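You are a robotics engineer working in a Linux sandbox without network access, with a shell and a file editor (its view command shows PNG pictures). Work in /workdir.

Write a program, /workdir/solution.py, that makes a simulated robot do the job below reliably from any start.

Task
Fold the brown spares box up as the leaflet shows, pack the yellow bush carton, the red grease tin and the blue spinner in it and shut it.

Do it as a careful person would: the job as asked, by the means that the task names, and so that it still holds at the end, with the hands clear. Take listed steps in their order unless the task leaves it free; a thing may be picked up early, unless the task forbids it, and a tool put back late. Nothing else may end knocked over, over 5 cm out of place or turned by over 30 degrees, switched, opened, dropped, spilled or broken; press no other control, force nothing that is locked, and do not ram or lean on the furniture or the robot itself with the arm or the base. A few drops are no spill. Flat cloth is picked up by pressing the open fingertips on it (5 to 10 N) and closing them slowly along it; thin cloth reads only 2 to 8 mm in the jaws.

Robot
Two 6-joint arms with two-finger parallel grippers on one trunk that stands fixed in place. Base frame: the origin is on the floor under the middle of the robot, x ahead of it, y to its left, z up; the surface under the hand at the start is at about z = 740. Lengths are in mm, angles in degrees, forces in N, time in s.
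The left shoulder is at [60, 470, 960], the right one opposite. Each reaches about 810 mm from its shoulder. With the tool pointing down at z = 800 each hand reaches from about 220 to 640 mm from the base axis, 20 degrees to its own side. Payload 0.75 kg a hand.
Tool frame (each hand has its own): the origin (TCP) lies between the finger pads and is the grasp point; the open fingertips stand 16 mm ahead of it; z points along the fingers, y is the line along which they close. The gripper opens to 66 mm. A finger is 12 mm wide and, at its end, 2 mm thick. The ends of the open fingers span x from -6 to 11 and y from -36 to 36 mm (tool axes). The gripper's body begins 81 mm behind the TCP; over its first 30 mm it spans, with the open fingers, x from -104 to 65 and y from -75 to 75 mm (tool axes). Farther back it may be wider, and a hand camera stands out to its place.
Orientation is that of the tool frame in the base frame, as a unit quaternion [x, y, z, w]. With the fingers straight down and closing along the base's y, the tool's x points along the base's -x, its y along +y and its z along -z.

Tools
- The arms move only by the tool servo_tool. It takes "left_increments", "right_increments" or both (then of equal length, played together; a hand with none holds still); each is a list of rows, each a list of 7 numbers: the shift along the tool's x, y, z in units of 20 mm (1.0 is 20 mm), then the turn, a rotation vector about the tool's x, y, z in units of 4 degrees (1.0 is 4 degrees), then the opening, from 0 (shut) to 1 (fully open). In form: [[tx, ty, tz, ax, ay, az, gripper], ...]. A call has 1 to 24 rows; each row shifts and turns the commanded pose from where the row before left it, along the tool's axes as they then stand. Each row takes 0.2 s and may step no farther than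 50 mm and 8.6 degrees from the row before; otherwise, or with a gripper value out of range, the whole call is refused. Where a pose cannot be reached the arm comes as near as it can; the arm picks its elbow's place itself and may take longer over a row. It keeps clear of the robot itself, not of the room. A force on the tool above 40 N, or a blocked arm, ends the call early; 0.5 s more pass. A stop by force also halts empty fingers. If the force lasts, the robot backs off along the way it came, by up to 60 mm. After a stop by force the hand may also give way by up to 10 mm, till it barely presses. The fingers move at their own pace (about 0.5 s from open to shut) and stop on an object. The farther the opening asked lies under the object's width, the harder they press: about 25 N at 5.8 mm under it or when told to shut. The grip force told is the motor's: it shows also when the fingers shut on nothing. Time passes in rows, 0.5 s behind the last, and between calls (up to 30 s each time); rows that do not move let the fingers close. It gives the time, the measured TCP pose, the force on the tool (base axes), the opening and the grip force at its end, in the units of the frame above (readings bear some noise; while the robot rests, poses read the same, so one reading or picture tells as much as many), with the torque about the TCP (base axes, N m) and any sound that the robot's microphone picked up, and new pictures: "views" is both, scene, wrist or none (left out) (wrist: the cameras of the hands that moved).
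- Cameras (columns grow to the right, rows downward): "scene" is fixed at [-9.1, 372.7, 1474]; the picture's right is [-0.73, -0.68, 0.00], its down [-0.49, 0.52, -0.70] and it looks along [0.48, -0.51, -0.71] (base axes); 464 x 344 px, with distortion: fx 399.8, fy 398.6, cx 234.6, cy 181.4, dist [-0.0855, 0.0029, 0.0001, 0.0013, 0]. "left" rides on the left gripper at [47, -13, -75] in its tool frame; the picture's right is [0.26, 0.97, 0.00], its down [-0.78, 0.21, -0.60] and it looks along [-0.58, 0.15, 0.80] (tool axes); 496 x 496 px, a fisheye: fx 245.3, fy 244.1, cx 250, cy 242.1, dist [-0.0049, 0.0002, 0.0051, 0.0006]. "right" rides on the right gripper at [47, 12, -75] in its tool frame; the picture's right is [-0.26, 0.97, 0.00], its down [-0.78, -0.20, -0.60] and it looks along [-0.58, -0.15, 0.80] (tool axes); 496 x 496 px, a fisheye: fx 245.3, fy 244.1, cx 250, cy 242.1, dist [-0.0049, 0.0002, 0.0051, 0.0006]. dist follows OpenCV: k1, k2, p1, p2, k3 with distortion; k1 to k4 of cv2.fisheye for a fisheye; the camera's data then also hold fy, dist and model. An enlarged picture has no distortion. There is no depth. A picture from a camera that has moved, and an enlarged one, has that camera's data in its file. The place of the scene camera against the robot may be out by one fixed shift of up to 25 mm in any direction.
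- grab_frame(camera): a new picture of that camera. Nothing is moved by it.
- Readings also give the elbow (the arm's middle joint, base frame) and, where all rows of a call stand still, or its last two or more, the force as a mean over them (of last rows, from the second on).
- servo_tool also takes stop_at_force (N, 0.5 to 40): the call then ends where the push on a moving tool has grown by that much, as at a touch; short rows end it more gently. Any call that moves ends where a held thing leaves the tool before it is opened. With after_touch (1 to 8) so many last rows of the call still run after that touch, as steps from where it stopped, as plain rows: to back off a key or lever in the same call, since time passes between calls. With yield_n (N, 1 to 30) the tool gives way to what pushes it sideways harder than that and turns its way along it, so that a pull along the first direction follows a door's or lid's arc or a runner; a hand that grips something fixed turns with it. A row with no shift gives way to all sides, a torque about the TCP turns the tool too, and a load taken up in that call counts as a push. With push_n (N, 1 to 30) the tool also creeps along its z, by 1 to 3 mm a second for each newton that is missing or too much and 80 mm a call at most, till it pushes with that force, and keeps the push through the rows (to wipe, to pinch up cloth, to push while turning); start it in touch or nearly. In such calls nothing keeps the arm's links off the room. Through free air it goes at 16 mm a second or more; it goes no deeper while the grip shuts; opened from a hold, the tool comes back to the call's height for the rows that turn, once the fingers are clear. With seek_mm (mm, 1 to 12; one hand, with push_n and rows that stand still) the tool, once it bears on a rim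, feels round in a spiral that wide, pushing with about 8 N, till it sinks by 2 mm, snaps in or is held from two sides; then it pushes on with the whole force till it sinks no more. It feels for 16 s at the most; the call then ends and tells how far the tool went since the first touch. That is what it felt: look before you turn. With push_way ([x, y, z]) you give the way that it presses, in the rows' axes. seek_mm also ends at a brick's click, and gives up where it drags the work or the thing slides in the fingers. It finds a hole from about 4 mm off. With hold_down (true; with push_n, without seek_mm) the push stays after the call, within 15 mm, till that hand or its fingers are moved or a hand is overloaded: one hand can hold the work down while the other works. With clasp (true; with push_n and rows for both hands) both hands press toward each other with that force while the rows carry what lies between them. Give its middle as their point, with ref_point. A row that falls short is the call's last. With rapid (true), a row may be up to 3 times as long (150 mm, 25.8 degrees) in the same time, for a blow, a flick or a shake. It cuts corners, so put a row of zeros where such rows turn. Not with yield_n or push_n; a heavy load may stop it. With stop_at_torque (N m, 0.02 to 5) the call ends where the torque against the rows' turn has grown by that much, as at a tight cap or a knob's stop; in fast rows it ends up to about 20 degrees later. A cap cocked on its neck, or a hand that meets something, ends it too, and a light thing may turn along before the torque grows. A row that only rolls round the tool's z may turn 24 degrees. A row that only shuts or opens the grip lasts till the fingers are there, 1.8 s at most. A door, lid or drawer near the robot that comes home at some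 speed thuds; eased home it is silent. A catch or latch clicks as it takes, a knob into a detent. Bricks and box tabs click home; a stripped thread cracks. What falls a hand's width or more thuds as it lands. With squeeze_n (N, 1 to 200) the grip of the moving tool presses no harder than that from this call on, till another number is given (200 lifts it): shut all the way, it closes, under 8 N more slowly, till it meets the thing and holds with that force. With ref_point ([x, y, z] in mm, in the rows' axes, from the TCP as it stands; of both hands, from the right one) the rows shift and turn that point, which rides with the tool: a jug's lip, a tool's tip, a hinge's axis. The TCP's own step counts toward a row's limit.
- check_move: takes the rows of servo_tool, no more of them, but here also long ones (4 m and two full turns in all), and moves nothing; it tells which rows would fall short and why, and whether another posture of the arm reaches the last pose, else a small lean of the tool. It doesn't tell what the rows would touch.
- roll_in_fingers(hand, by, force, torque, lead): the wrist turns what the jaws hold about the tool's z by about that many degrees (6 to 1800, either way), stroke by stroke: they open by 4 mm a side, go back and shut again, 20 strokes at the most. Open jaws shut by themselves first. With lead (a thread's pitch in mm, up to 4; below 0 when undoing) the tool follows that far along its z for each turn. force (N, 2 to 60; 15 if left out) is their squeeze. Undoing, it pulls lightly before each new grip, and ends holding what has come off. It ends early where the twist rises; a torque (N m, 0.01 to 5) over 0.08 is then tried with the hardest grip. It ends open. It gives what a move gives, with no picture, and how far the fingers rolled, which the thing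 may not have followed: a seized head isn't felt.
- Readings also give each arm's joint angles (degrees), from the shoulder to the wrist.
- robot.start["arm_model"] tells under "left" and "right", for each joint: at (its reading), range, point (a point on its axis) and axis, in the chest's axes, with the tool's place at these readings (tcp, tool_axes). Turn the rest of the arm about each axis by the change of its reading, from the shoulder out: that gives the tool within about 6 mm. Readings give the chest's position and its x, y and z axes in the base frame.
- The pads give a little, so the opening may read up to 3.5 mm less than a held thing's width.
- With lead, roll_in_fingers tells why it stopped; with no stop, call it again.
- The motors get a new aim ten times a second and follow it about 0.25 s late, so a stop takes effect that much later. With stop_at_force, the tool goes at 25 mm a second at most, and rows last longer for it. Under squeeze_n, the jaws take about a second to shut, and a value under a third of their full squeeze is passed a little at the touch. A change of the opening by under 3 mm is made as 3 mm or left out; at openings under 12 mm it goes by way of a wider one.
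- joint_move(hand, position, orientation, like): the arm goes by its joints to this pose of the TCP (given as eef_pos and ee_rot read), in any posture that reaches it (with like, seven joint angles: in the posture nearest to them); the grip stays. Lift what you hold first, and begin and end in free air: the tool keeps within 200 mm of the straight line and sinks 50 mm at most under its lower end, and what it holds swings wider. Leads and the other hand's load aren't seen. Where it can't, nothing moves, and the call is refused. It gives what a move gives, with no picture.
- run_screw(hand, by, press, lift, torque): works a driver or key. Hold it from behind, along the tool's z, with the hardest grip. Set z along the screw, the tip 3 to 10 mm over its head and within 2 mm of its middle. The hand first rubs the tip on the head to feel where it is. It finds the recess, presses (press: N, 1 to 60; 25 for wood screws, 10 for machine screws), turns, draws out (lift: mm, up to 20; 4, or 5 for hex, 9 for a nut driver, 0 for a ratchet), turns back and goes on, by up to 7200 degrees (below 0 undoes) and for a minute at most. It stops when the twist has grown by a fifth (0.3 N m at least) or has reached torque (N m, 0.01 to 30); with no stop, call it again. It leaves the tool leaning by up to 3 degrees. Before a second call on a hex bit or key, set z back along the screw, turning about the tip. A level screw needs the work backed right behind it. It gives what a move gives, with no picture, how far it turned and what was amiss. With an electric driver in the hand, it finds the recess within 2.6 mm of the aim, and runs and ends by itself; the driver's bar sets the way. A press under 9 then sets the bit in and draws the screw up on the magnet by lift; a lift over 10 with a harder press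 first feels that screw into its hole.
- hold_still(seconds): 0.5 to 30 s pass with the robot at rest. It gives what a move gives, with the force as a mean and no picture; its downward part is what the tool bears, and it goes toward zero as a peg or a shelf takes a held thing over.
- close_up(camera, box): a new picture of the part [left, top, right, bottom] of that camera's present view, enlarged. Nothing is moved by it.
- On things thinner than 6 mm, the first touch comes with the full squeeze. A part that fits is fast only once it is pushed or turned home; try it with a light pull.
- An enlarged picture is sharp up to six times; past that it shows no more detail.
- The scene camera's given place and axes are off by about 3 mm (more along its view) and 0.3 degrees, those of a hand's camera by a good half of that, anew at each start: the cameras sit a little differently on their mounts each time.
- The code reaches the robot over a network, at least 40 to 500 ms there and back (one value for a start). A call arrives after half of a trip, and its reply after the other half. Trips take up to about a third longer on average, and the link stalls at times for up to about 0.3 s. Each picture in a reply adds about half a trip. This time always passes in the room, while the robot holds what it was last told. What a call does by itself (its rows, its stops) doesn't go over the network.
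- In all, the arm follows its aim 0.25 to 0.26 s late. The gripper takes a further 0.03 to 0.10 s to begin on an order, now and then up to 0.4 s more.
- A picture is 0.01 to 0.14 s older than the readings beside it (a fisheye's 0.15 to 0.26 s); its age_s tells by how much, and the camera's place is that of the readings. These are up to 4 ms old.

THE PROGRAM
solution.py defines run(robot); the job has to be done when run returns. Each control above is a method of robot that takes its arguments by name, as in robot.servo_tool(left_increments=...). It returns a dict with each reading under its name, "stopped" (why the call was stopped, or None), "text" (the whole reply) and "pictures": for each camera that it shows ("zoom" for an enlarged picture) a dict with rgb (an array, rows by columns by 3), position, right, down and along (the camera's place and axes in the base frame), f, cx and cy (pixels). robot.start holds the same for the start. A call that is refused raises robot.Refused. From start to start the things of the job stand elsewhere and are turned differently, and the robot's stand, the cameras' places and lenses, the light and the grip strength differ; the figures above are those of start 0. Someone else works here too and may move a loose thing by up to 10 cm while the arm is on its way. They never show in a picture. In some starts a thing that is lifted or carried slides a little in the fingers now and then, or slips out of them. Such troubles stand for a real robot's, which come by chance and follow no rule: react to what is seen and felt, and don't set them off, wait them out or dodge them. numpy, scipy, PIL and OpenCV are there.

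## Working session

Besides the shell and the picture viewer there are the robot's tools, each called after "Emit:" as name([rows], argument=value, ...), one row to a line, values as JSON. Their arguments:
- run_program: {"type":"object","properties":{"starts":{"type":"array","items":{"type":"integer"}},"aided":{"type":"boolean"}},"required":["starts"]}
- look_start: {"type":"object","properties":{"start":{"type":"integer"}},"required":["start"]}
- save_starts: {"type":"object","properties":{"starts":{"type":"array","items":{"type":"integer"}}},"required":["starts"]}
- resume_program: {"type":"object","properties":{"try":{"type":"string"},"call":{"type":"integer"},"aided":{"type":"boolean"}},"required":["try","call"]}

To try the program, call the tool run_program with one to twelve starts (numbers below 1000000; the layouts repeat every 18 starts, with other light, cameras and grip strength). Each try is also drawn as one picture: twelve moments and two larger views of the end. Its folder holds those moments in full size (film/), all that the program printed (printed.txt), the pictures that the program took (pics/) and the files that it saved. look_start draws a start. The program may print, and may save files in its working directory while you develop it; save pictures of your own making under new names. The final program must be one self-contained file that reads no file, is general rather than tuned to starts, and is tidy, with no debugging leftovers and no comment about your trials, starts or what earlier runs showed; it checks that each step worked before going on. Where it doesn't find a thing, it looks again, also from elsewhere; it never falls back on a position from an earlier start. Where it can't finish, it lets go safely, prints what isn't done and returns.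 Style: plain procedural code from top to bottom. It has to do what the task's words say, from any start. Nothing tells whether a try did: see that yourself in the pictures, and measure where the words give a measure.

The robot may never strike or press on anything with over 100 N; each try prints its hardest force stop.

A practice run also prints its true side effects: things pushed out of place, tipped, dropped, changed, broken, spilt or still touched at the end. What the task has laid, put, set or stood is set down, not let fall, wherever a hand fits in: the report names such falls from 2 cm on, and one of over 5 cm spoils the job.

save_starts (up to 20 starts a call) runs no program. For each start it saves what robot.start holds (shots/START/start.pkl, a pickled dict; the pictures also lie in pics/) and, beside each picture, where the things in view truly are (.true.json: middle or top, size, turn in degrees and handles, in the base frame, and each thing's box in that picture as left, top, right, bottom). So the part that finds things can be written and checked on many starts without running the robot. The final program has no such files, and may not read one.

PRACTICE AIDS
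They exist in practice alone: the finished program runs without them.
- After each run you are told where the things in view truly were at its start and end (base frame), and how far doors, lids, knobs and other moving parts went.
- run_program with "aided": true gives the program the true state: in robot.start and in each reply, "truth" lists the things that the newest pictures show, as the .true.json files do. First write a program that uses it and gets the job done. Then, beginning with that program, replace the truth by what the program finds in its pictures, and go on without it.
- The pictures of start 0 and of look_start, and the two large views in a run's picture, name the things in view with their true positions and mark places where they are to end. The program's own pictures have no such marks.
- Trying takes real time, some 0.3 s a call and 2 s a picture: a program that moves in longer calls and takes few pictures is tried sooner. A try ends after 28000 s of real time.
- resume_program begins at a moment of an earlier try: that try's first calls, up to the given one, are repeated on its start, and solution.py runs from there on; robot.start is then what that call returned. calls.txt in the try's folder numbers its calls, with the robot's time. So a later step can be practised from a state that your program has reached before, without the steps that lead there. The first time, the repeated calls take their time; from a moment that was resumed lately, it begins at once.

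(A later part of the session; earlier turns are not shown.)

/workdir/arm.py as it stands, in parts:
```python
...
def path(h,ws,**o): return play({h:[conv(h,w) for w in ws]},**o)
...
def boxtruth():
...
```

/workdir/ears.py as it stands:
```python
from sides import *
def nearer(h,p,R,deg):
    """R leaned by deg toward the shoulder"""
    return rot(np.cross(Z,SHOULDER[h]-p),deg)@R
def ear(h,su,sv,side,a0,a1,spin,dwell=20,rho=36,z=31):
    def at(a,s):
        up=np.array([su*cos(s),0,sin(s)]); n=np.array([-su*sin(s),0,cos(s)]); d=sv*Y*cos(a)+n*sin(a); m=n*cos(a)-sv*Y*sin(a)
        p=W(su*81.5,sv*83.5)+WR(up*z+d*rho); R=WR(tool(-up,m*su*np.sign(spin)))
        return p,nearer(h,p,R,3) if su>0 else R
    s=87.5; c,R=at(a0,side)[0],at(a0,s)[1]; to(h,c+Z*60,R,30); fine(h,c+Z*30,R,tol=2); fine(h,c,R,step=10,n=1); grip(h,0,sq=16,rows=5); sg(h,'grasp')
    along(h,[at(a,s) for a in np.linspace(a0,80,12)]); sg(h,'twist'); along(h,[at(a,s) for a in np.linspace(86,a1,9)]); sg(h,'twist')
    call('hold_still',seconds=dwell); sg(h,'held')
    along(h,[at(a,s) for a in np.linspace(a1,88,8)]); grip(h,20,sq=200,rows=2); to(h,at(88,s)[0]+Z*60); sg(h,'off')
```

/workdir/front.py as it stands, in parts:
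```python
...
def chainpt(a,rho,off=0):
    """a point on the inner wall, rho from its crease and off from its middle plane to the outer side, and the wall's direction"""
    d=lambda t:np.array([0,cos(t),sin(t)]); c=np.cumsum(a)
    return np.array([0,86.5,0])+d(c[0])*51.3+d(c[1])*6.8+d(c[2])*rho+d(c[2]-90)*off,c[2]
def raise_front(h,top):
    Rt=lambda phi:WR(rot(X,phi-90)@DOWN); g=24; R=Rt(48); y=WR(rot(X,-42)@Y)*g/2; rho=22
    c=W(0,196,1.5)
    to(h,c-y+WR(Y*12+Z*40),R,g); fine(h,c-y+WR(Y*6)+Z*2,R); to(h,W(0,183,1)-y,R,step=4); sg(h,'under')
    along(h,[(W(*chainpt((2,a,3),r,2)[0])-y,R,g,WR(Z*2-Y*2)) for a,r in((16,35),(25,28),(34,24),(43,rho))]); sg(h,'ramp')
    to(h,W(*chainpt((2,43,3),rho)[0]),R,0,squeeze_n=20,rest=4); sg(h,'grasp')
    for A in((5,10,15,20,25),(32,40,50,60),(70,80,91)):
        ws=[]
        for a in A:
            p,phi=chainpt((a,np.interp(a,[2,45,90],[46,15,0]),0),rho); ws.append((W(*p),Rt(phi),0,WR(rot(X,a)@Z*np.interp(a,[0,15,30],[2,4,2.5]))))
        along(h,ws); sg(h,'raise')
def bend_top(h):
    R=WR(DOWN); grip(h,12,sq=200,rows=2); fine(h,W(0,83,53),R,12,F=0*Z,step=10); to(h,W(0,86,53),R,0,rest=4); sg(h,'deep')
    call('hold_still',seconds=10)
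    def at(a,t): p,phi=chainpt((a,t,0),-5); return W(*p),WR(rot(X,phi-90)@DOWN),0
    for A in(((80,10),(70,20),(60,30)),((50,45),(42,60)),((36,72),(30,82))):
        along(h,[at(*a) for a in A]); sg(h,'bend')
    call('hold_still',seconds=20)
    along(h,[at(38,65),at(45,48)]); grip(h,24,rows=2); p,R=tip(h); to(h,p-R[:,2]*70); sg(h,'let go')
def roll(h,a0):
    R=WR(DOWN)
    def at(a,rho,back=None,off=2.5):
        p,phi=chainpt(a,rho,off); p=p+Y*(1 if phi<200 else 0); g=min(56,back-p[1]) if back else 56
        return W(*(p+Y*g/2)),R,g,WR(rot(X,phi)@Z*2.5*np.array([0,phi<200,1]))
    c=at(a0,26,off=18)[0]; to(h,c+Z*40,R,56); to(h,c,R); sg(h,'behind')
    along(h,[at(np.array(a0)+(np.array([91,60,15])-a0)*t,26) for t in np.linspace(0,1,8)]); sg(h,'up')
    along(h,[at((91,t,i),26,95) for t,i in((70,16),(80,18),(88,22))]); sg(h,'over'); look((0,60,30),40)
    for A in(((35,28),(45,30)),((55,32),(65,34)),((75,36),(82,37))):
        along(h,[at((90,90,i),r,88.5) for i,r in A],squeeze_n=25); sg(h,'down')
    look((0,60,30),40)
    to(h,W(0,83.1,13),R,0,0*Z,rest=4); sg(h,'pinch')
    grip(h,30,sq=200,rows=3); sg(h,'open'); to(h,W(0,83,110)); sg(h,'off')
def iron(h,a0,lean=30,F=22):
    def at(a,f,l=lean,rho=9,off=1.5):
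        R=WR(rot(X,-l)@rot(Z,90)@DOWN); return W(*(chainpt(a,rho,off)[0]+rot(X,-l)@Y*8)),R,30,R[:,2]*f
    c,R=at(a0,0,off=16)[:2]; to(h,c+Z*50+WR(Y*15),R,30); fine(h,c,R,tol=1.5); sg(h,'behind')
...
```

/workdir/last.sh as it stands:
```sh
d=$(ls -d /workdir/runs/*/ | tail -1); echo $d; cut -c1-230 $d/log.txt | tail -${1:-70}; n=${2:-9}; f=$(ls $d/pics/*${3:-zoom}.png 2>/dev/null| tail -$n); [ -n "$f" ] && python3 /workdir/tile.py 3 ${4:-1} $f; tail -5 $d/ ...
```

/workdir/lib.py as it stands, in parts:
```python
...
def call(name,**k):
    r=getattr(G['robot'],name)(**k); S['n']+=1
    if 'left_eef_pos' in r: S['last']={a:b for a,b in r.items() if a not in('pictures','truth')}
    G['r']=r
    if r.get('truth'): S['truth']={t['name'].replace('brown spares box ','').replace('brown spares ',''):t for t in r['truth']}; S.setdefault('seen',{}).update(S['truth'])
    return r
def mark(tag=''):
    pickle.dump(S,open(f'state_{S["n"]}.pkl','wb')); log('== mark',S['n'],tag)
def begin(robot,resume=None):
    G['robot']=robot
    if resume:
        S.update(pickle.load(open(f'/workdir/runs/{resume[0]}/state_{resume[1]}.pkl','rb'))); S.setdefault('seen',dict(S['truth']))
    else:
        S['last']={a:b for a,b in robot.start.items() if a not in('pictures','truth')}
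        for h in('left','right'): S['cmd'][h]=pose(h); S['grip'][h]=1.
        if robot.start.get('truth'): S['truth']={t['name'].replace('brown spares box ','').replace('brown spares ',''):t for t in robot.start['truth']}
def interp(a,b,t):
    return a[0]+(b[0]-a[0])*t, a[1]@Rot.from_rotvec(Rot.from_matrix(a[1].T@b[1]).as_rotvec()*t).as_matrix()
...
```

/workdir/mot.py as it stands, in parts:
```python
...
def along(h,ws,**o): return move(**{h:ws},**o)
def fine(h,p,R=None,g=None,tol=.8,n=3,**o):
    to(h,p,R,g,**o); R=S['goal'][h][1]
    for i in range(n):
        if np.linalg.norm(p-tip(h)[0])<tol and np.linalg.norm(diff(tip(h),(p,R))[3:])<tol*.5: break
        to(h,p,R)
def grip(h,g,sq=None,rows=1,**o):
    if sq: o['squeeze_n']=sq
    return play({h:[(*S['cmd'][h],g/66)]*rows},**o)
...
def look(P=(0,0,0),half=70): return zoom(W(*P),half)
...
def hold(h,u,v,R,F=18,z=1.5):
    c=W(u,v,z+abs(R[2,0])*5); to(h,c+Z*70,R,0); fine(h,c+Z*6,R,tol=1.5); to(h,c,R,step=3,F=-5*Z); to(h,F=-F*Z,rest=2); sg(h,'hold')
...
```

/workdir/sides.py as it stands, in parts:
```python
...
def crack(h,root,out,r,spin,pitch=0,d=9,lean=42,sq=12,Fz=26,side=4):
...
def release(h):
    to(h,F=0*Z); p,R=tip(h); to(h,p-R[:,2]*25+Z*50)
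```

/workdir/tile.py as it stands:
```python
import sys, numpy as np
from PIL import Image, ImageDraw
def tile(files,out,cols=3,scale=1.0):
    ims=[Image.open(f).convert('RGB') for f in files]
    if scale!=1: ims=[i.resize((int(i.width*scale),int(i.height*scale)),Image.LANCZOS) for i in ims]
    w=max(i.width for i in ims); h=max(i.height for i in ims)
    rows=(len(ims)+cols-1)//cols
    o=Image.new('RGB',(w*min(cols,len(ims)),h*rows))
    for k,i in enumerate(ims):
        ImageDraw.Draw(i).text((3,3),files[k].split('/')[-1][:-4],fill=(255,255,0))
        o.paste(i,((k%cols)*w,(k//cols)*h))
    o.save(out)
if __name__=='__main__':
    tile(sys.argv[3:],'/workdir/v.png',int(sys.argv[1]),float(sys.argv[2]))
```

Emit:
resume_program(try="051_start11", call=257, aided=true)

```text
start 11: the program ran to its end; ended at 687 s after 17 calls; force stops 1, the hardest at 40 N; side effects: spares box is still touched; spares box inner is still touched; picture: runs/054_start11/film.png
truly, at the start (base frame, mm): brown spares box middle [402.0, -103.0, 749.0], turned -180.0 degrees; yellow bush carton middle [435.0, 186.0, 758.0], turned -17.0 degrees; brown spares box inside top [402.0, -105.0, 751.0], turned -180.0 degrees; red grease tin middle [329.0, 254.0, 755.0], turned -84.0 degrees; blue spinner middle [360.0, 171.0, 758.0], turned -111.0 degrees; brown spares box right side middle [295.0, -103.0, 749.0], turned to -0.0 degrees (shut 90.0, open 0.0); black work board middle [402.0, -150.0, 744.0], turned -90.0 degrees; brown spares box right front ear middle [295.0, 9.0, 749.0], turned to -0.0 degrees (shut 90.0, open 0.0); brown spares box front wall middle [402.0, 9.0, 749.0], turned to -0.0 degrees (shut 90.0, open 0.0); brown spares box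 right back ear middle [295.0, -215.0, 749.0], turned to 0.0 degrees (shut 90.0, open 0.0); brown spares box back wall middle [402.0, -216.0, 749.0], turned to -0.0 degrees (shut 90.0, open 0.0); brown spares box wall top middle [402.0, 38.0, 749.0], turned to 0.0 degrees (shut 90.0, open 0.0); brown spares box left side middle [509.0, -103.0, 749.0], turned to -0.0 degrees (shut 90.0, open 0.0); brown spares box inner wall middle [402.0, 66.0, 749.0], turned to 0.0 degrees (shut 90.0, open 0.0); brown spares box left front ear middle [509.0, 9.0, 749.0], turned to -0.0 degrees (shut 90.0, open 0.0); purple plug middle [493.0, 341.0, 746.0], turned 90.0 degrees
truly, at the end (base frame, mm): brown spares box middle [389.0, -13.0, 749.0], turned 176.0 degrees; yellow bush carton middle [296.0, 446.0, 750.0], turned -90.0 degrees; brown spares box inside top [389.0, -15.0, 751.0], turned 176.0 degrees; red grease tin middle [299.0, 371.0, 750.0], turned -81.0 degrees; blue spinner middle [298.0, 288.0, 750.0], turned -110.0 degrees; brown spares box wall top middle [394.0, 60.0, 802.0], turned to 29.5 degrees (shut 90.0, open 0.0); brown spares box inner wall middle [392.0, 33.0, 809.0], turned to 38.6 degrees (shut 90.0, open 0.0); brown spares box front wall middle [395.0, 68.0, 775.0], turned to 101.9 degrees (shut 90.0, open 0.0); brown spares box back wall middle [381.0, -125.0, 749.0], turned to 0.1 degrees (shut 90.0, open 0.0); brown spares box left front ear middle [464.0, 44.0, 780.0], turned to 135.5 degrees (shut 90.0, open 0.0); brown spares box right front ear middle [322.0, 54.0, 781.0], turned to 135.1 degrees (shut 90.0, open 0.0); brown spares box left side middle [479.0, -20.0, 774.0], turned to 69.8 degrees (shut 90.0, open 0.0); black work board middle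 [402.0, -151.0, 744.0], turned -90.0 degrees; brown spares box right side middle [298.0, -7.0, 773.0], turned to 68.9 degrees (shut 90.0, open 0.0); brown spares box left back ear middle [472.0, -131.0, 773.0], turned to -0.7 degrees (shut 90.0, open 0.0); brown spares box right back ear middle [286.0, -118.0, 771.0], turned to -9.8 degrees (shut 90.0, open 0.0)
truly, parts that move: brown spares box right side turns from 90 (shut) to 0 (open) degrees: -0 at the start, -0 to 85.1 on the way, 68.9 at the end; brown spares box right front ear turns from 90 (shut) to 0 (open) degrees: -0 at the start, -0 to 148.9 on the way, 135.1 at the end; brown spares box front wall turns from 90 (shut) to 0 (open) degrees: -0 at the start, -0 to 106.5 on the way, 101.9 at the end; brown spares box right back ear turns from 90 (shut) to 0 (open) degrees: 0 at the start, -12 to 0 on the way, -9.8 at the end; brown spares box back wall turns from 90 (shut) to 0 (open) degrees: -0 at the start, -0 to 0.1 on the way, 0.1 at the end; brown spares box wall top turns from 90 (shut) to 0 (open) degrees: 0 at the start, 0 to 29.7 on the way, 29.5 at the end; brown spares box left side turns from 90 (shut) to 0 (open) degrees: -0 at the start, -0 to 81.6 on the way, 69.8 at the end; brown spares box inner wall turns from 90 (shut) to 0 (open) degrees: 0 at the start, 0 to 43.4 on the way, 38.6 at the end
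```

```bash
cd /workdir && ./last.sh 60
```

```text
/workdir/runs/054_start11/
259 behind l [ -0.7 146.3  45.6] err [-0.7 -0.9  0.1] [ 0.3 -0.1 -0.2] F [-7.  5.  3.] g 30.0 0.1 | box[ 0. -0.  0.] y-4 t0 fw=51 in=17 eFF=85 sF=82 eNB=-12 eNF=85 sN=85 top=4
260 up l [-0.2 90.1 59.7] err [-0.2  2.9 -2.4] [ 0.3  0.4 -0.1] F [-10.  11.   4.] g 30.0 0.0 | box[ 0. -0.  0.] y-4 t0 fw=91 in=17 eFF=91 sF=81 eNB=-12 eNF=91 sN=85 top=7
261 load l [-0.1 85.9 59.1] err [-0.1  2.7 -0.3] [0.3 0.1 0.2] F [-7. 12. 11.] g 30.0 0.0 | box[ 0. -0.  0.] y-4 t0 fw=93 in=24 eFF=108 sF=81 eNB=-12 eNF=126 sN=84 top=14
262 iron l [-0.7 80.6 58.2] err [-0.7 -2.4  1.2] [-0.2 -0.2  0.5] F [ 2.  7. 15.] g 29.1 0.0 | box[ 0. -0.  0.] y-4 t0 fw=98 in=27 eFF=127 sF=74 eNB=-12 eNF=139 sN=78 top=16
263 iron l [-0.7 76.  57.6] err [-0.7 -5.5  3.1] [-0.7 -0.3  0.8] F [-2.  8. 17.] g 29.3 0.0 | box[-1. -0.  0.] y-4 t0 fw=102 in=27 eFF=138 sF=70 eNB=-12 eNF=149 sN=73 top=16
264 iron l [-0.6 73.9 57.5] err [-0.6 -6.1  4.5] [-1.1 -0.2  0.9] F [-3.  6. 19.] g 29.4 0.1 | box[-1. -0.  0.] y-4 t0 fw=105 in=27 eFF=142 sF=68 eNB=-12 eNF=148 sN=69 top=15
268 off l [  0.3 184.7  97.8] err [ 0.3 -0.3 -2.2] [ 0.2  0.1 -0.1] F [11. -7. -5.] g 30.0 0.1 | box[-1.  1.  0.] y-4 t0 fw=62 in=18 eFF=85 sF=66 eNB=-10 eNF=88 sN=70 top=5
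== mark 268 
270 behind l [ -0.9 162.8  74.9] err [-0.9 -0.1 -0.7] [ 0.2  0.1 -0.3] F [1. 0. 4.] g 55.7 0.0 | box[0. 0. 0.] y-4 t0 fw=62 in=18 eFF=85 sF=66 eNB=-10 eNF=88 sN=70 top=5
271 up l [-1.  82.9 64.1] err [-1.  -1.1  0.7] [-0.1  0.4 -0.1] F [-11.  12.   5.] g 55.3 0.1 | box[0. 0. 0.] y-4 t0 fw=101 in=43 eFF=129 sF=67 eNB=-10 eNF=135 sN=70 top=18
272 over l [-0.6 74.5 61.6] err [-0.6  0.2 17.1] [-0.6 -0.4 -0.6] F [-7.  9. 27.] g 39.5 0.1 | box[0. 0. 0.] y-4 t0 fw=102 in=41 eFF=130 sF=69 eNB=-10 eNF=137 sN=69 top=24
   >> 274 stopped in row 3 (left hand): the force on the tool passed its limit at 40 N (the readings are from after the stop); the commanded pose is now the measured one
EXC RuntimeError('fault') ['run:7', 'roll:41', 'along:50', 'move:40', 'play:61']
```

```bash
cd /workdir && cat >> front.py <<'E'
def iron(h,a0,lean=28,F=24):
    R=WR(rot(X,-lean)@rot(Z,90)@DOWN); e=rot(X,-lean)@Y
    def at(a,f=0,off=0): return W(*(chainpt(a,0,0)[0]+rot(X,a[0])@Y*(1.5+off)+rot(X,a[0])@Z*-1)),R,30,WR(rot(X,a[0])@Y*-f)
    c=at(a0,0,6)[0]; to(h,c+Z*40+WR(Y*25),R,30); fine(h,c,R,tol=1.2); sg(h,'behind')
    along(h,[at(a0,4),at(a0,8)],step=2); sg(h,'touch')
    along(h,[at((f,a0[1],0),8) for f in np.linspace(a0[0],87,7)]); sg(h,'up')
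    along(h,[at((87,t,0),F) for t in (40,60,75,90)],rest=2); sg(h,'iron')
def tuckin(h,tilt=45):
    R=WR(rot(X,tilt)@DOWN)
    def at(i,rho=36,off=3.5,f=2): return W(*chainpt((90,90,i),rho,off)[0]),R,0,WR(rot(X,180+i)@Z*f)
    to(h,W(0,10,60),R,0); to(h,W(0,10,85),R); to(h,W(0,42,80),R); sg(h,'above')
    for A in((0,15,30),(42,54),(62,70),(76,82),(86,90)):
        along(h,[at(i) for i in A]); sg(h,'down')
    for f in(6,12,18): to(h,F=WR(Y*f),rest=2); sg(h,f'push{f}')
E
cat > solution.py <<'E'
import sys; sys.path.insert(0,'/workdir')
from front import *
@guarded
def run(robot):
    begin(robot,('052_start11',280)); boxtruth(); to('left',W(0,170,130))
    iron('left',(now('fw'),now('top'),now('in'))); look((0,60,30),40); mark()
    release('right'); tuckin('right'); look((0,60,30),40); mark()
E
```

```text
(no output)
```

Emit:
resume_program(try="052_start11", call=280, aided=true)

```text
start 11: the program ran to its end; ended at 725 s after 23 calls; force stops 0; side effects: spares box roll is still touched; spares box inner is still touched; picture: runs/055_start11/film.png
truly, at the start (base frame, mm): brown spares box middle [402.0, -103.0, 749.0], turned -180.0 degrees; yellow bush carton middle [435.0, 186.0, 758.0], turned -17.0 degrees; brown spares box inside top [402.0, -105.0, 751.0], turned -180.0 degrees; red grease tin middle [329.0, 254.0, 755.0], turned -84.0 degrees; blue spinner middle [360.0, 171.0, 758.0], turned -111.0 degrees; brown spares box right side middle [295.0, -103.0, 749.0], turned to -0.0 degrees (shut 90.0, open 0.0); black work board middle [402.0, -150.0, 744.0], turned -90.0 degrees; brown spares box right front ear middle [295.0, 9.0, 749.0], turned to -0.0 degrees (shut 90.0, open 0.0); brown spares box front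 wall middle [402.0, 9.0, 749.0], turned to -0.0 degrees (shut 90.0, open 0.0); brown spares box right back ear middle [295.0, -215.0, 749.0], turned to 0.0 degrees (shut 90.0, open 0.0); brown spares box back wall middle [402.0, -216.0, 749.0], turned to -0.0 degrees (shut 90.0, open 0.0); brown spares box wall top middle [402.0, 38.0, 749.0], turned to 0.0 degrees (shut 90.0, open 0.0); brown spares box left side middle [509.0, -103.0, 749.0], turned to -0.0 degrees (shut 90.0, open 0.0); brown spares box inner wall middle [402.0, 66.0, 749.0], turned to 0.0 degrees (shut 90.0, open 0.0); brown spares box left front ear middle [509.0, 9.0, 749.0], turned to -0.0 degrees (shut 90.0, open 0.0); purple plug middle [493.0, 341.0, 746.0], turned 90.0 degrees
truly, at the end (base frame, mm): brown spares box middle [391.0, -11.0, 752.0], turned 176.0 degrees; yellow bush carton middle [296.0, 446.0, 750.0], turned -90.0 degrees; brown spares box inside top [391.0, -12.0, 753.0], turned 176.0 degrees; red grease tin middle [299.0, 371.0, 750.0], turned -81.0 degrees; blue spinner middle [298.0, 288.0, 750.0], turned -110.0 degrees; brown spares box inner wall middle [396.0, 70.0, 777.0], turned to 108.3 degrees (shut 90.0, open 0.0); brown spares box wall top middle [397.0, 74.0, 801.0], turned to 71.8 degrees (shut 90.0, open 0.0); brown spares box front wall middle [397.0, 77.0, 775.0], turned to 89.9 degrees (shut 90.0, open 0.0); brown spares box right front ear middle [344.0, 77.0, 776.0], turned to 89.6 degrees (shut 90.0, open 0.0); brown spares box left side middle [473.0, -16.0, 777.0], turned to 88.4 degrees (shut 90.0, open 0.0); brown spares box right side middle [309.0, -4.0, 777.0], turned to 88.4 degrees (shut 90.0, open 0.0); brown spares box back wall middle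 [383.0, -123.0, 754.0], turned to -1.7 degrees (shut 90.0, open 0.0); brown spares box left back ear middle [465.0, -127.0, 780.0], turned to -0.7 degrees (shut 90.0, open 0.0); brown spares box right back ear middle [295.0, -114.0, 780.0], turned to -12.0 degrees (shut 90.0, open 0.0); black work board middle [403.0, -151.0, 744.0], turned -90.0 degrees; brown spares box lid middle [375.0, -229.0, 753.0], turned to -0.6 degrees (shut 90.0, open 0.0)
truly, parts that move: brown spares box right side turns from 90 (shut) to 0 (open) degrees: -0 at the start, -0 to 88.4 on the way, 88.4 at the end; brown spares box right front ear turns from 90 (shut) to 0 (open) degrees: -0 at the start, -0 to 100.7 on the way, 89.6 at the end; brown spares box front wall turns from 90 (shut) to 0 (open) degrees: -0 at the start, -0 to 91.1 on the way, 89.9 at the end; brown spares box right back ear turns from 90 (shut) to 0 (open) degrees: 0 at the start, -12 to 0 on the way, -12 at the end; brown spares box back wall turns from 90 (shut) to 0 (open) degrees: -0 at the start, -1.7 to -0 on the way, -1.7 at the end; brown spares box wall top turns from 90 (shut) to 0 (open) degrees: 0 at the start, 0 to 71.8 on the way, 71.8 at the end; brown spares box left side turns from 90 (shut) to 0 (open) degrees: -0 at the start, -0 to 88.4 on the way, 88.4 at the end; brown spares box inner wall turns from 90 (shut) to 0 (open) degrees: 0 at the start, 0 to 122.7 on the way, 108.3 at the end
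```

```bash
cd /workdir && ./last.sh 60
```

```text
/workdir/runs/055_start11/
285 behind l [  0.1 124.5  51.7] err [ 0.1 -0.1 -1. ] [ 0.1 -0.1 -0.1] F [-2. -0. -2.] g 30.1 0.1 | box[-0.  0.  0.] y-4 t0 fw=52 in=68 eFF=85 sF=82 eNB=-12 eNF=85 sN=87 top=26
286 touch l [ -1.6 118.4  48.9] err [-1.6 -2.4  1. ] [ 0.  -0.3 -0.6] F [-3.  8. 11.] g 30.5 0.7 | box[-0.  0.  0.] y-4 t0 fw=52 in=71 eFF=85 sF=82 eNB=-12 eNF=85 sN=87 top=36
287 up l [-1.2 88.8 58.8] err [-1.2  1.2 -0.1] [ 0.4  0.2 -0.2] F [-8.  7. 11.] g 29.7 0.0 | box[-0.  0.  0.] y-4 t0 fw=83 in=69 eFF=88 sF=82 eNB=-12 eNF=89 sN=86 top=35
288 iron l [-1.3 87.6 58.7] err [-1.3  4.1  5.6] [ 0.2 -0.1 -0.2] F [-8. 10. 30.] g 29.8 0.1 | box[-0.  0.  0.] y-4 t0 fw=84 in=62 eFF=90 sF=82 eNB=-12 eNF=89 sN=86 top=41
== mark 289 
294 above r [ 0.1 43.5 81.2] err [0.1 1.5 1.2] [-0.2  0.1 -0.1] F [-7. -8.  5.] g 0.0 20.3 | box[-0.  0.  0.] y-4 t0 fw=85 in=62 eFF=91 sF=83 eNB=-12 eNF=89 sN=86 top=44
295 down r [-0.9 47.2 36.5] err [-0.9  0.5  0.2] [-0.2  0.4 -0.3] F [ -6. -10.   6.] g 0.0 20.2 | box[-0.  0.  1.] y-4 t0 fw=87 in=81 eFF=89 sF=84 eNB=-12 eNF=89 sN=86 top=43
296 down r [-0.9 57.  23.9] err [-0.9  1.3 -0.3] [-0.3  0.4 -0. ] F [ -8. -13.   7.] g 0.0 20.8 | box[-0.  0.  2.] y-4 t1 bk=-2 fw=88 in=98 eFF=89 sF=85 eNB=-12 eNF=89 sN=86 top=46
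297 down r [-0.7 64.4 18.4] err [-0.7  0.3 -0.2] [-0.3  0.4 -0. ] F [-11. -15.   8.] g 0.0 19.4 | box[-0.  0.  3.] y-4 t2 bk=-2 fw=89 in=105 eFF=89 sF=86 eNB=-12 eNF=89 sN=87 top=51
298 down r [ 6.9 69.5 17.9] err [ 6.9 -1.8  1.8] [ 0.  -0.4 -0.8] F [ -8. -12.   5.] g 0.0 20.4 | box[1. 1. 4.] y-4 t2 bk=-2 fw=89 in=107 eFF=90 sF=87 eNB=-12 eNF=90 sN=87 top=57
299 down r [ 5.  74.6 16.4] err [ 5.  -1.6  1.1] [-0.1  0.2 -0.4] F [ -8. -13.   6.] g 0.0 20.0 | box[-0.  1.  4.] y-4 t2 bk=-2 fw=89 in=108 eFF=90 sF=88 eNB=-12 eNF=90 sN=88 top=62
300 push6 r [-0.9 80.  18. ] err [-5.9  5.4  1.6] [ 0.1 -0.1  0.5] F [ -8. -14.   5.] g 0.0 19.9 | box[-0.  2.  4.] y-4 t3 bk=-2 fw=90 in=110 eFF=90 sF=88 eNB=-12 eNF=90 sN=88 top=68
   !! hands 12 low 35 platform-x 325
301 push12 r [-2.2 81.7 18.2] err [-1.3  1.7  0.2] [0.1 0.2 0.2] F [ -9. -19.   5.] g 0.0 20.5 | box[-0.  2.  3.] y-4 t2 bk=-2 fw=90 in=110 eFF=90 sF=88 eNB=-12 eNF=90 sN=88 top=70
   !! hands 11 low 35 platform-x 325
302 push18 r [-2.  82.6 18. ] err [ 0.2  0.9 -0.2] [-0.2  0.1 -0.2] F [-11. -27.   6.] g 0.0 20.9 | box[1. 3. 3.] y-4 t2 bk=-2 fw=90 in=109 eFF=90 sF=88 eNB=-12 eNF=90 sN=88 top=71
== mark 303 
```

```bash
cd /workdir && python3 - <<'E'
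s=open('front.py').read()
a=s.index('def raise_front'); b=s.index('def bend_top')
s=s[:a]+'''def raise_front(h,a0):
    Rt=lambda phi:WR(rot(X,phi-90)@DOWN); g=24; R=Rt(45); y=WR(rot(X,-45)@Y)*g/2; rho=24
    c=W(0,193,.6)
    to(h,c-y+WR(Y*12+Z*40),R,g); fine(h,c-y+WR(Y*8)+Z*2,R); along(h,[(c-y+WR(Y*5),R),(W(0,187.5,.6)-y,R)],step=3); sg(h,'under')
    along(h,[(W(*chainpt(a,r,2)[0])-y,R,g,WR(Z*2-Y*1)) for a,r in(((5,4,14),44),((10,6,16),38),((14,8,16),32),((18,8,16),rho))]); sg(h,'ramp')
    to(h,W(*chainpt((20,8,16),rho)[0]),R,0,squeeze_n=20,rest=4); sg(h,'grasp')
    for A in((25,32,40,50,60),(70,80,90)):
        ws=[]
        for a in A:
            p,phi=chainpt((a,np.interp(a,[20,90],[8,3]),np.interp(a,[20,90],[16,10])),rho); ws.append((W(*p),Rt(phi),0,WR(rot(X,a)@Z*2.5)))
        along(h,ws); sg(h,'raise')
    call('hold_still',seconds=10)
    along(h,[(W(*chainpt((a,3,10),rho)[0]),Rt(a+13),0,0*Z) for a in(80,70,60,52)]); grip(h,24,sq=200,rows=2); p,R=tip(h); to(h,p-R[:,2]*50); sg(h,'let go')
'''+s[b:]
a=s.index('def roll'); b=s.index('def iron')
s=s[:a]+'''def roll(h,a0):
    R=WR(DOWN)
    def at(a,rho,back=None,off=2.5,f=2.5):
        p,phi=chainpt(a,rho,off); p=p+Y*(1 if phi<200 else 0); g=min(56,back-p[1]) if back else 56
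        return W(*(p+Y*g/2)),R,g,WR(rot(X,phi)@Z*f*np.array([0,phi<200,1]))
    c=at(a0,20,off=22)[0]; to(h,c+Z*50,R,56); to(h,c,R); sg(h,'behind')
    along(h,[at(np.array(a0)+(np.array([91,10,18])-a0)*t,20) for t in np.linspace(0,1,6)]); sg(h,'up')
    for A in(((17,24),(30,24)),((45,22),(60,20)),((75,20),(88,22))):
        along(h,[at((91,t,i),20,95,f=5) for t,i in A]); sg(h,'over')
    look((0,60,30),40)
    for A in(((35,26),(45,30)),((55,32),(65,34)),((75,36),(82,37))):
        along(h,[at((90,90,i),r,88.5) for i,r in A],squeeze_n=25); sg(h,'down')
    look((0,60,30),40)
    to(h,W(0,83.1,13),R,0,0*Z,rest=4); sg(h,'pinch')
    grip(h,30,sq=200,rows=3); sg(h,'open'); to(h,W(0,83,110)); sg(h,'off')
'''+s[b:]
open('front.py','w').write(s)
E
cat > solution.py <<'E'
import sys; sys.path.insert(0,'/workdir')
from front import *
@guarded
def run(robot):
    begin(robot,('046_start11',226)); boxtruth()
    release('right'); to('right',W(0,-150,170),WR(rot(X,20)@DOWN))
    crack('left',(0,137.8),Y,56,0,d=4.5,lean=38); boxtruth(); to('left',W(0,230,90),WR(rot(X,-45)@DOWN)); hold('right',0,-30,WR(rot(X,38)@DOWN),18); boxtruth(); mark()
    raise_front('left',None); boxtruth(); mark()
    roll('left',(now('fw'),now('top'),now('in'))); look((0,60,30),40); mark()
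E
```

```text
(no output)
```

Emit:
resume_program(try="046_start11", call=226, aided=true)

```text
start 11: the program ran to its end; ended at 657 s after 47 calls; force stops 0; side effects: spares box is still touched; picture: runs/056_start11/film.png
truly, at the start (base frame, mm): brown spares box middle [402.0, -103.0, 749.0], turned -180.0 degrees; yellow bush carton middle [435.0, 186.0, 758.0], turned -17.0 degrees; brown spares box inside top [402.0, -105.0, 751.0], turned -180.0 degrees; red grease tin middle [329.0, 254.0, 755.0], turned -84.0 degrees; blue spinner middle [360.0, 171.0, 758.0], turned -111.0 degrees; brown spares box right side middle [295.0, -103.0, 749.0], turned to -0.0 degrees (shut 90.0, open 0.0); black work board middle [402.0, -150.0, 744.0], turned -90.0 degrees; brown spares box right front ear middle [295.0, 9.0, 749.0], turned to -0.0 degrees (shut 90.0, open 0.0); brown spares box front wall middle [402.0, 9.0, 749.0], turned to -0.0 degrees (shut 90.0, open 0.0); brown spares box right back ear middle [295.0, -215.0, 749.0], turned to 0.0 degrees (shut 90.0, open 0.0); brown spares box back wall middle [402.0, -216.0, 749.0], turned to -0.0 degrees (shut 90.0, open 0.0); brown spares box wall top middle [402.0, 38.0, 749.0], turned to 0.0 degrees (shut 90.0, open 0.0); brown spares box left side middle [509.0, -103.0, 749.0], turned to -0.0 degrees (shut 90.0, open 0.0); brown spares box inner wall middle [402.0, 66.0, 749.0], turned to 0.0 degrees (shut 90.0, open 0.0); brown spares box left front ear middle [509.0, 9.0, 749.0], turned to -0.0 degrees (shut 90.0, open 0.0); purple plug middle [493.0, 341.0, 746.0], turned 90.0 degrees
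truly, at the end (base frame, mm): brown spares box middle [391.0, -13.0, 749.0], turned 176.0 degrees; yellow bush carton middle [296.0, 446.0, 750.0], turned -90.0 degrees; brown spares box inside top [390.0, -15.0, 751.0], turned 176.0 degrees; red grease tin middle [299.0, 371.0, 750.0], turned -81.0 degrees; blue spinner middle [298.0, 288.0, 750.0], turned -110.0 degrees; brown spares box inner wall middle [397.0, 87.0, 811.0], turned to 72.0 degrees (shut 90.0, open 0.0); brown spares box back wall middle [383.0, -125.0, 749.0], turned to 0.0 degrees (shut 90.0, open 0.0); brown spares box left side middle [475.0, -19.0, 775.0], turned to 82.2 degrees (shut 90.0, open 0.0); brown spares box wall top middle [399.0, 106.0, 793.0], turned to 20.4 degrees (shut 90.0, open 0.0); brown spares box right side middle [308.0, -7.0, 775.0], turned to 87.2 degrees (shut 90.0, open 0.0); black work board middle [403.0, -151.0, 744.0], turned -90.0 degrees; brown spares box left back ear middle [468.0, -130.0, 775.0], turned to -0.7 degrees (shut 90.0, open 0.0); brown spares box front wall middle [398.0, 89.0, 770.0], turned to 51.6 degrees (shut 90.0, open 0.0); brown spares box left front ear middle [452.0, 69.0, 779.0], turned to 85.0 degrees (shut 90.0, open 0.0); brown spares box right front ear middle [343.0, 76.0, 776.0], turned to 85.3 degrees (shut 90.0, open 0.0); brown spares box right back ear middle [294.0, -118.0, 775.0], turned to -12.0 degrees (shut 90.0, open 0.0)
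truly, parts that move: brown spares box right side turns from 90 (shut) to 0 (open) degrees: -0 at the start, -0 to 87.3 on the way, 87.2 at the end; brown spares box right front ear turns from 90 (shut) to 0 (open) degrees: -0 at the start, -0 to 99.7 on the way, 85.3 at the end; brown spares box front wall turns from 90 (shut) to 0 (open) degrees: -0 at the start, -0.1 to 91.2 on the way, 51.6 at the end; brown spares box right back ear turns from 90 (shut) to 0 (open) degrees: 0 at the start, -12 to 0 on the way, -12 at the end; brown spares box back wall turns from 90 (shut) to 0 (open) degrees: -0 at the start, -0 to -0 on the way, 0 at the end; brown spares box wall top turns from 90 (shut) to 0 (open) degrees: 0 at the start, 0 to 42.6 on the way, 20.4 at the end; brown spares box left side turns from 90 (shut) to 0 (open) degrees: -0 at the start, -0 to 87.2 on the way, 82.2 at the end; brown spares box inner wall turns from 90 (shut) to 0 (open) degrees: 0 at the start, 0 to 124 on the way, 72 at the end
```

```bash
cd /workdir && ./last.sh 60
```

```text
/workdir/runs/056_start11/
235 down l [ -0.3 166.7   1.1] err [-0.3  0.9  0.5] [0.  0.1 0.2] F [ 1.  1. 23.] g 65.5 0.5 | box[ 0. -0.  0.] y-4 t0 eFF=85 sF=82 eNB=-12 eNF=85 sN=86
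   outer tip low by 1.9376839960079382
236 pinch l [ -0.5 164.1   1. ] err [-0.3 -0.1 -0.1] [-0.2 -0.2  0.5] F [ 1.  1. 20.] g 59.7 10.0 | box[0. 1. 0.] y-4 t0 eFF=85 sF=82 eNB=-12 eNF=85 sN=86
237 lean l [  0.9 155.   19.7] err [ 1.4 -2.5 -0.3] [-1.5 -0.5 -0. ] F [-16.  22.  28.] g 55.8 9.8 | box[ 0. -0.  0.] y-4 t0 in=38 eFF=85 sF=82 eNB=-12 eNF=85 sN=86 top=9
238 off l [ -0.2 158.   79.7] err [ 0.3  0.5 -0.2] [ 0.  -0.   0.2] F [ 11. -11.  -4.] g 65.8 0.0 | box[ 0. -0.  0.] y-4 t0 in=14 eFF=85 sF=82 eNB=-12 eNF=85 sN=86 top=1
244 hold r [ -0.3 -30.5   2.5] err [ 0.1  0.1 -0.3] [-0.3 -0.2 -0.1] F [ 1. -0. 16.] g 0.0 20.4 | box[-0.  0.  0.] y-4 t0 in=14 eFF=85 sF=82 eNB=-12 eNF=85 sN=86 top=1
== mark 244 
250 under l [  0.4 178.8   9.3] err [ 0.4 -0.3  0.2] [ 0.1  0.1 -0.1] F [-7.  3.  5.] g 23.6 0.1 | box[-0.  0.  0.] y-4 t0 in=14 eFF=85 sF=82 eNB=-12 eNF=85 sN=86 top=1
251 ramp l [  3.3 155.7  42.1] err [3.3 3.6 0.2] [0.2 0.1 0.7] F [-4.  6.  2.] g 24.1 1.9 | box[-0.  0.  0.] y-4 t0 fw=12 in=26 eFF=85 sF=82 eNB=-12 eNF=85 sN=86 top=7
252 grasp l [  2.6 160.8  39.4] err [2.6 2.9 2. ] [-0.2  0.2  0.5] F [3. 1. 2.] g 2.0 23.1 | box[-0.  0.  0.] y-4 t0 fw=19 in=22 eFF=85 sF=82 eNB=-12 eNF=85 sN=86 top=6
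253 raise l [  3.3 121.5  78. ] err [3.3 1.4 3.9] [-0.3 -0.3  0.4] F [-10.  12.   4.] g 2.1 23.4 | box[-0.  0.  0.] y-4 t0 fw=60 in=16 eFF=85 sF=82 eNB=-12 eNF=85 sN=85 top=3
254 raise l [ 3.8 79.8 86. ] err [ 3.8 -1.   4.5] [-0.8 -0.5 -0.1] F [-10.  16.   3.] g 2.1 23.2 | box[-0.  0.  0.] y-4 t0 fw=90 in=13 eFF=90 sF=82 eNB=-12 eNF=90 sN=85
258 let go l [  2.  156.9 116.5] err [-0.8  0.6  0.5] [0.  0.  0.2] F [ 9. -8. -5.] g 24.0 0.1 | box[-0.  0.  0.] y-4 t0 fw=51 in=14 eFF=85 sF=82 eNB=-12 eNF=85 sN=85
== mark 258 
260 behind l [ -0.5 184.   55.7] err [-0.5  3.3  1.7] [ 0.2 -0.  -0.5] F [-0.  2.  9.] g 55.1 0.1 | box[-0. -1.  0.] y-4 t0 fw=17 in=52 eFF=85 sF=82 eNB=-12 eNF=85 sN=85 top=13
261 up l [ -1.  101.8  79.1] err [-1.  -4.   2.4] [-0.5 -0.1  0.2] F [-8. 11.  2.] g 55.5 0.1 | box[-0. -1.  0.] y-4 t0 fw=86 in=42 eFF=89 sF=81 eNB=-12 eNF=89 sN=84 top=7
262 over l [-1.1 77.  69. ] err [-1.1 -4.6 -1.6] [-0.3 -0.1 -0.4] F [-10.  14.   3.] g 25.9 0.0 | box[-0. -1.  0.] y-4 t0 fw=91 in=53 eFF=96 sF=81 eNB=-12 eNF=100 sN=84 top=12
263 over l [-0.2 76.5 59.8] err [-0.2 -1.7 -0.4] [-0.  -0.2 -0.4] F [-6.  8.  7.] g 33.8 0.0 | box[-0. -1.  0.] y-4 t0 fw=91 in=75 eFF=92 sF=81 eNB=-12 eNF=92 sN=84 top=14
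264 over l [-0.2 77.8 48.7] err [-0.2  0.7  2.1] [0.2 0.  0.3] F [-2.  3. 12.] g 36.2 0.0 | box[-0. -1.  0.] y-4 t0 fw=91 in=100 eFF=91 sF=81 eNB=-12 eNF=93 sN=84 top=14
266 down l [ 1.5 71.8 40.4] err [ 1.5 -0.8  8.5] [-0.7 -0.1  0. ] F [-5.  6. 17.] g 31.8 1.3 | box[-0. -1.  0.] y-4 t0 fw=91 in=109 eFF=91 sF=82 eNB=-12 eNF=92 sN=84 top=14
267 down l [ 1.6 73.2 35.9] err [ 1.6 -2.6 14.4] [-0.5 -0.6 -0.2] F [-9. 10. 22.] g 28.1 12.8 | box[-0. -1.  0.] y-4 t0 fw=90 in=116 eFF=91 sF=84 eNB=-12 eNF=91 sN=84 top=17
268 down l [ 2.3 75.8 33.6] err [ 2.3 -4.4 18.6] [-0.9 -0.4 -0. ] F [-3.  2. 24.] g 22.6 23.6 | box[-0. -1.  0.] y-4 t0 fw=90 in=120 eFF=90 sF=85 eNB=-12 eNF=90 sN=85 top=24
270 pinch l [ 2.9 80.6 28.4] err [ 2.9 -2.5 15.4] [-0.6 -0.6 -0.3] F [-2.  2. 22.] g 13.2 18.7 | box[ 1. -1.  0.] y-4 t0 fw=90 in=124 eFF=90 sF=87 eNB=-12 eNF=90 sN=87 top=43
271 open l [ 0.9 82.4 15. ] err [ 0.9 -0.7  2. ] [ 0.1 -0.  -0.2] F [ 1. -1.  8.] g 30.2 0.5 | box[ 1. -1.  0.] y-4 t0 fw=90 in=123 eFF=90 sF=87 eNB=-12 eNF=90 sN=87 top=39
272 off l [  0.9  82.6 110.4] err [ 0.9 -0.4  0.4] [ 0.1 -0.1  0.3] F [ 2. -2. -6.] g 29.9 0.0 | box[ 1. -1.  0.] y-4 t0 fw=52 in=72 eFF=85 sF=82 eNB=-12 eNF=85 sN=87 top=20
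== mark 273 
```

```bash
cd /workdir && cat >> front.py <<'E'
def push_over(h,a0,rho=16):
    def at(a,l,f,rho=rho,off=3.5):
        p,phi=chainpt(a,rho,off); return W(*p),WR(rot(X,-l)@DOWN),0,WR(rot(X,phi)@Z*f)
    c,R=at(a0,45,0,off=20)[:2]; to(h,c+WR(Y*40+Z*30),R,0); fine(h,c,R,tol=1.5); sg(h,'behind')
    along(h,[at(np.array(a0)+(np.array([91,8,18])-a0)*t,45-10*t,2.5) for t in np.linspace(0,1,6)]); sg(h,'up')
    for A in(((17,24),(30,24)),((45,22),(60,20)),((75,20),(88,20))):
        along(h,[at((91,t,i),30,6) for t,i in A]); sg(h,'over')
    to(h,*at((90,90,22),30,6)); sg(h,'over')
E
cat > solution.py <<'E'
import sys; sys.path.insert(0,'/workdir')
from front import *
@guarded
def run(robot):
    begin(robot,('056_start11',258)); boxtruth()
    push_over('left',(now('fw'),now('top'),now('in'))); look((0,60,30),40); mark()
    R=tip('left')[1]; along('left',[(W(0,72,53),R,0,-6*Z),(W(0,81,53.5),R,0,-8*Z),(W(0,82,53.5),R,0,-16*Z)],step=3); sg('left','top'); mark()
    release('right'); tuckin('right'); look((0,60,30),40); mark()
E
```

```text
(no output)
```

Emit:
resume_program(try="056_start11", call=258, aided=true)

```text
start 11: the program ran to its end; ended at 671 s after 24 calls; force stops 0; side effects: spares box inner is still touched; picture: runs/057_start11/film.png
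truly, at the start (base frame, mm): brown spares box middle [402.0, -103.0, 749.0], turned -180.0 degrees; yellow bush carton middle [435.0, 186.0, 758.0], turned -17.0 degrees; brown spares box inside top [402.0, -105.0, 751.0], turned -180.0 degrees; red grease tin middle [329.0, 254.0, 755.0], turned -84.0 degrees; blue spinner middle [360.0, 171.0, 758.0], turned -111.0 degrees; brown spares box right side middle [295.0, -103.0, 749.0], turned to -0.0 degrees (shut 90.0, open 0.0); black work board middle [402.0, -150.0, 744.0], turned -90.0 degrees; brown spares box right front ear middle [295.0, 9.0, 749.0], turned to -0.0 degrees (shut 90.0, open 0.0); brown spares box front wall middle [402.0, 9.0, 749.0], turned to -0.0 degrees (shut 90.0, open 0.0); brown spares box right back ear middle [295.0, -215.0, 749.0], turned to 0.0 degrees (shut 90.0, open 0.0); brown spares box back wall middle [402.0, -216.0, 749.0], turned to -0.0 degrees (shut 90.0, open 0.0); brown spares box wall top middle [402.0, 38.0, 749.0], turned to 0.0 degrees (shut 90.0, open 0.0); brown spares box left side middle [509.0, -103.0, 749.0], turned to -0.0 degrees (shut 90.0, open 0.0); brown spares box inner wall middle [402.0, 66.0, 749.0], turned to 0.0 degrees (shut 90.0, open 0.0); brown spares box left front ear middle [509.0, 9.0, 749.0], turned to -0.0 degrees (shut 90.0, open 0.0); purple plug middle [493.0, 341.0, 746.0], turned 90.0 degrees
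truly, at the end (base frame, mm): brown spares box middle [395.0, -10.0, 767.0], turned 176.0 degrees; yellow bush carton middle [296.0, 446.0, 750.0], turned -90.0 degrees; brown spares box inside top [395.0, -11.0, 769.0], turned 176.0 degrees; red grease tin middle [299.0, 371.0, 750.0], turned -81.0 degrees; blue spinner middle [298.0, 288.0, 750.0], turned -110.0 degrees; brown spares box inner wall middle [401.0, 74.0, 802.0], turned to 25.2 degrees (shut 90.0, open 0.0); brown spares box wall top middle [402.0, 101.0, 794.0], turned to 85.5 degrees (shut 90.0, open 0.0); brown spares box front wall middle [402.0, 90.0, 770.0], turned to 67.4 degrees (shut 90.0, open 0.0); brown spares box left front ear middle [453.0, 74.0, 775.0], turned to 88.2 degrees (shut 90.0, open 0.0); brown spares box right front ear middle [349.0, 81.0, 775.0], turned to 88.2 degrees (shut 90.0, open 0.0); brown spares box left side middle [477.0, -10.0, 792.0], turned to 89.7 degrees (shut 90.0, open 0.0); brown spares box right side middle [314.0, 1.0, 792.0], turned to 89.7 degrees (shut 90.0, open 0.0); brown spares box back wall middle [387.0, -119.0, 789.0], turned to -2.4 degrees (shut 90.0, open 0.0); brown spares box left back ear middle [469.0, -119.0, 815.0], turned to -0.7 degrees (shut 90.0, open 0.0); brown spares box right back ear middle [300.0, -107.0, 815.0], turned to -12.0 degrees (shut 90.0, open 0.0); black work board middle [403.0, -151.0, 744.0], turned -90.0 degrees
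truly, parts that move: brown spares box right side turns from 90 (shut) to 0 (open) degrees: -0 at the start, -0 to 89.7 on the way, 89.7 at the end; brown spares box right front ear turns from 90 (shut) to 0 (open) degrees: -0 at the start, -0 to 113.1 on the way, 88.2 at the end; brown spares box front wall turns from 90 (shut) to 0 (open) degrees: -0 at the start, -0.1 to 92.2 on the way, 67.4 at the end; brown spares box right back ear turns from 90 (shut) to 0 (open) degrees: 0 at the start, -12 to 0 on the way, -12 at the end; brown spares box back wall turns from 90 (shut) to 0 (open) degrees: -0 at the start, -2.4 to -0 on the way, -2.4 at the end; brown spares box wall top turns from 90 (shut) to 0 (open) degrees: 0 at the start, 0 to 85.5 on the way, 85.5 at the end; brown spares box left side turns from 90 (shut) to 0 (open) degrees: -0 at the start, -0 to 89.7 on the way, 89.7 at the end; brown spares box inner wall turns from 90 (shut) to 0 (open) degrees: 0 at the start, 0 to 43.3 on the way, 25.2 at the end
```

```bash
cd /workdir && ./last.sh 60
```

```text
/workdir/runs/057_start11/
261 behind l [  0.1 147.8  50.9] err [ 0.1 -0.3 -0.3] [-0.1 -0.3  0. ] F [-7.  4.  4.] g 0.0 20.1 | box[-0.  0.  0.] y-4 t0 fw=51 in=14 eFF=85 sF=82 eNB=-12 eNF=85 sN=85
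262 up l [-1.7 79.9 73. ] err [-1.7 -0.5 -0.8] [ 0.1  0.1 -0.2] F [-8.  8.  4.] g 0.0 19.9 | box[-0.  0.  0.] y-4 t0 fw=90 in=21 eFF=91 sF=81 eNB=-12 eNF=90 sN=84 top=6
263 over l [-1.5 70.1 67.4] err [-1.5 -0.9 -1.7] [0.3 0.1 0.2] F [-10.  12.   7.] g 0.0 19.4 | box[-0. -1.  0.] y-4 t0 fw=92 in=35 eFF=103 sF=81 eNB=-12 eNF=112 sN=84 top=20
264 over l [-1.4 64.7 59.5] err [-1.4  0.3 -1. ] [ 0.1  0.3 -0.2] F [-7.  8. 11.] g 0.0 19.6 | box[-0. -1.  0.] y-4 t0 fw=92 in=35 eFF=102 sF=81 eNB=-12 eNF=112 sN=84 top=46
265 over l [-1.3 63.8 57.3] err [-1.3  1.2  7.8] [-0.1  0.3 -0.2] F [-13.  14.  23.] g 0.0 19.0 | box[-0. -1.  0.] y-4 t0 fw=92 in=43 eFF=103 sF=82 eNB=-12 eNF=113 sN=84 top=45
266 over l [-1.1 63.7 56.6] err [-1.1  0.1  8.1] [-0.1  0.3 -0.2] F [-10.  10.  22.] g 0.0 19.6 | box[-0. -1.  0.] y-4 t0 fw=92 in=43 eFF=103 sF=82 eNB=-12 eNF=111 sN=84 top=47
== mark 267 
268 top l [-1.2 78.7 56.6] err [-1.2 -3.3  3.1] [-0.  -0.1  0.1] F [-1. -3. 13.] g 0.0 19.3 | box[-0. -1.  0.] y-4 t0 fw=75 in=43 eFF=87 sF=84 eNB=-12 eNF=87 sN=84 top=60
== mark 268 
273 above r [ 0.6 43.5 81.9] err [0.6 1.5 1.9] [-0.3  0.1 -0. ] F [-7. -8.  3.] g 0.0 20.1 | box[-0.  0.  1.] y-4 t0 fw=75 in=42 eFF=87 sF=85 eNB=-12 eNF=87 sN=85 top=64
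274 down r [-2.6 48.9 34.9] err [-2.6  2.1 -1.4] [-0.2  0.1  0.1] F [-6. -8.  5.] g 0.0 20.3 | box[-0.  0.  1.] y-4 t0 fw=75 in=42 eFF=88 sF=86 eNB=-12 eNF=88 sN=86 top=64
275 down r [-1.3 56.8 23.7] err [-1.3  1.1 -0.5] [-0.2  0.   0.1] F [ -7. -10.   5.] g 0.0 20.4 | box[-0.  0.  1.] y-4 t0 fw=74 in=42 eFF=88 sF=86 eNB=-12 eNF=88 sN=86 top=65
276 down r [ 2.8 61.  16.7] err [ 2.8 -3.1 -1.9] [-0.6 -0.  -0.1] F [-10. -14.   6.] g 0.0 20.8 | box[-0.  0.  3.] y-4 t2 bk=-2 fw=74 in=42 eFF=88 sF=86 eNB=-12 eNF=88 sN=86 top=66
277 down r [ 5.7 65.7 13.3] err [ 5.7 -5.5 -2.8] [-0.5 -0.4  0. ] F [-10. -18.   6.] g 0.0 20.4 | box[1. 1. 8.] y-4 t5 bk=-2 fw=74 in=42 eFF=88 sF=88 eNB=-12 eNF=88 sN=88 top=69
278 down r [ 8.2 69.6 11.9] err [ 8.2 -6.6 -3.4] [-1.  -0.7 -0.1] F [-12. -21.   6.] g 0.0 20.1 | box[ 2.  3. 12.] y-4 t8 bk=-2 fw=74 in=43 eFF=88 sF=88 eNB=-12 eNF=88 sN=88 top=70
279 push6 r [ 9.  70.8 12.4] err [0.7 1.2 0.5] [-0. -0. -0.] F [-10. -19.   5.] g 0.0 20.1 | box[ 3.  3. 14.] y-4 t9 bk=-2 fw=73 in=41 eFF=88 sF=89 eNB=-12 eNF=88 sN=89 top=72
280 push12 r [10.2 73.  14.6] err [1.2 2.2 2.2] [ 0.2 -0.5  0.3] F [ -9. -23.   5.] g 0.0 20.2 | box[ 4.  4. 16.] y-4 t10 bk=-2 fw=72 in=34 eFF=88 sF=89 eNB=-12 eNF=88 sN=89 top=78
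281 push18 r [11.2 77.8 17. ] err [1.  4.7 2.4] [ 0.2 -0.5 -0.1] F [ -7. -25.   3.] g 0.0 20.8 | box[ 4.  4. 18.] y-4 t12 bk=-2 fw=68 in=27 eFF=88 sF=90 eNB=-12 eNF=88 sN=90 top=84
== mark 282 
```

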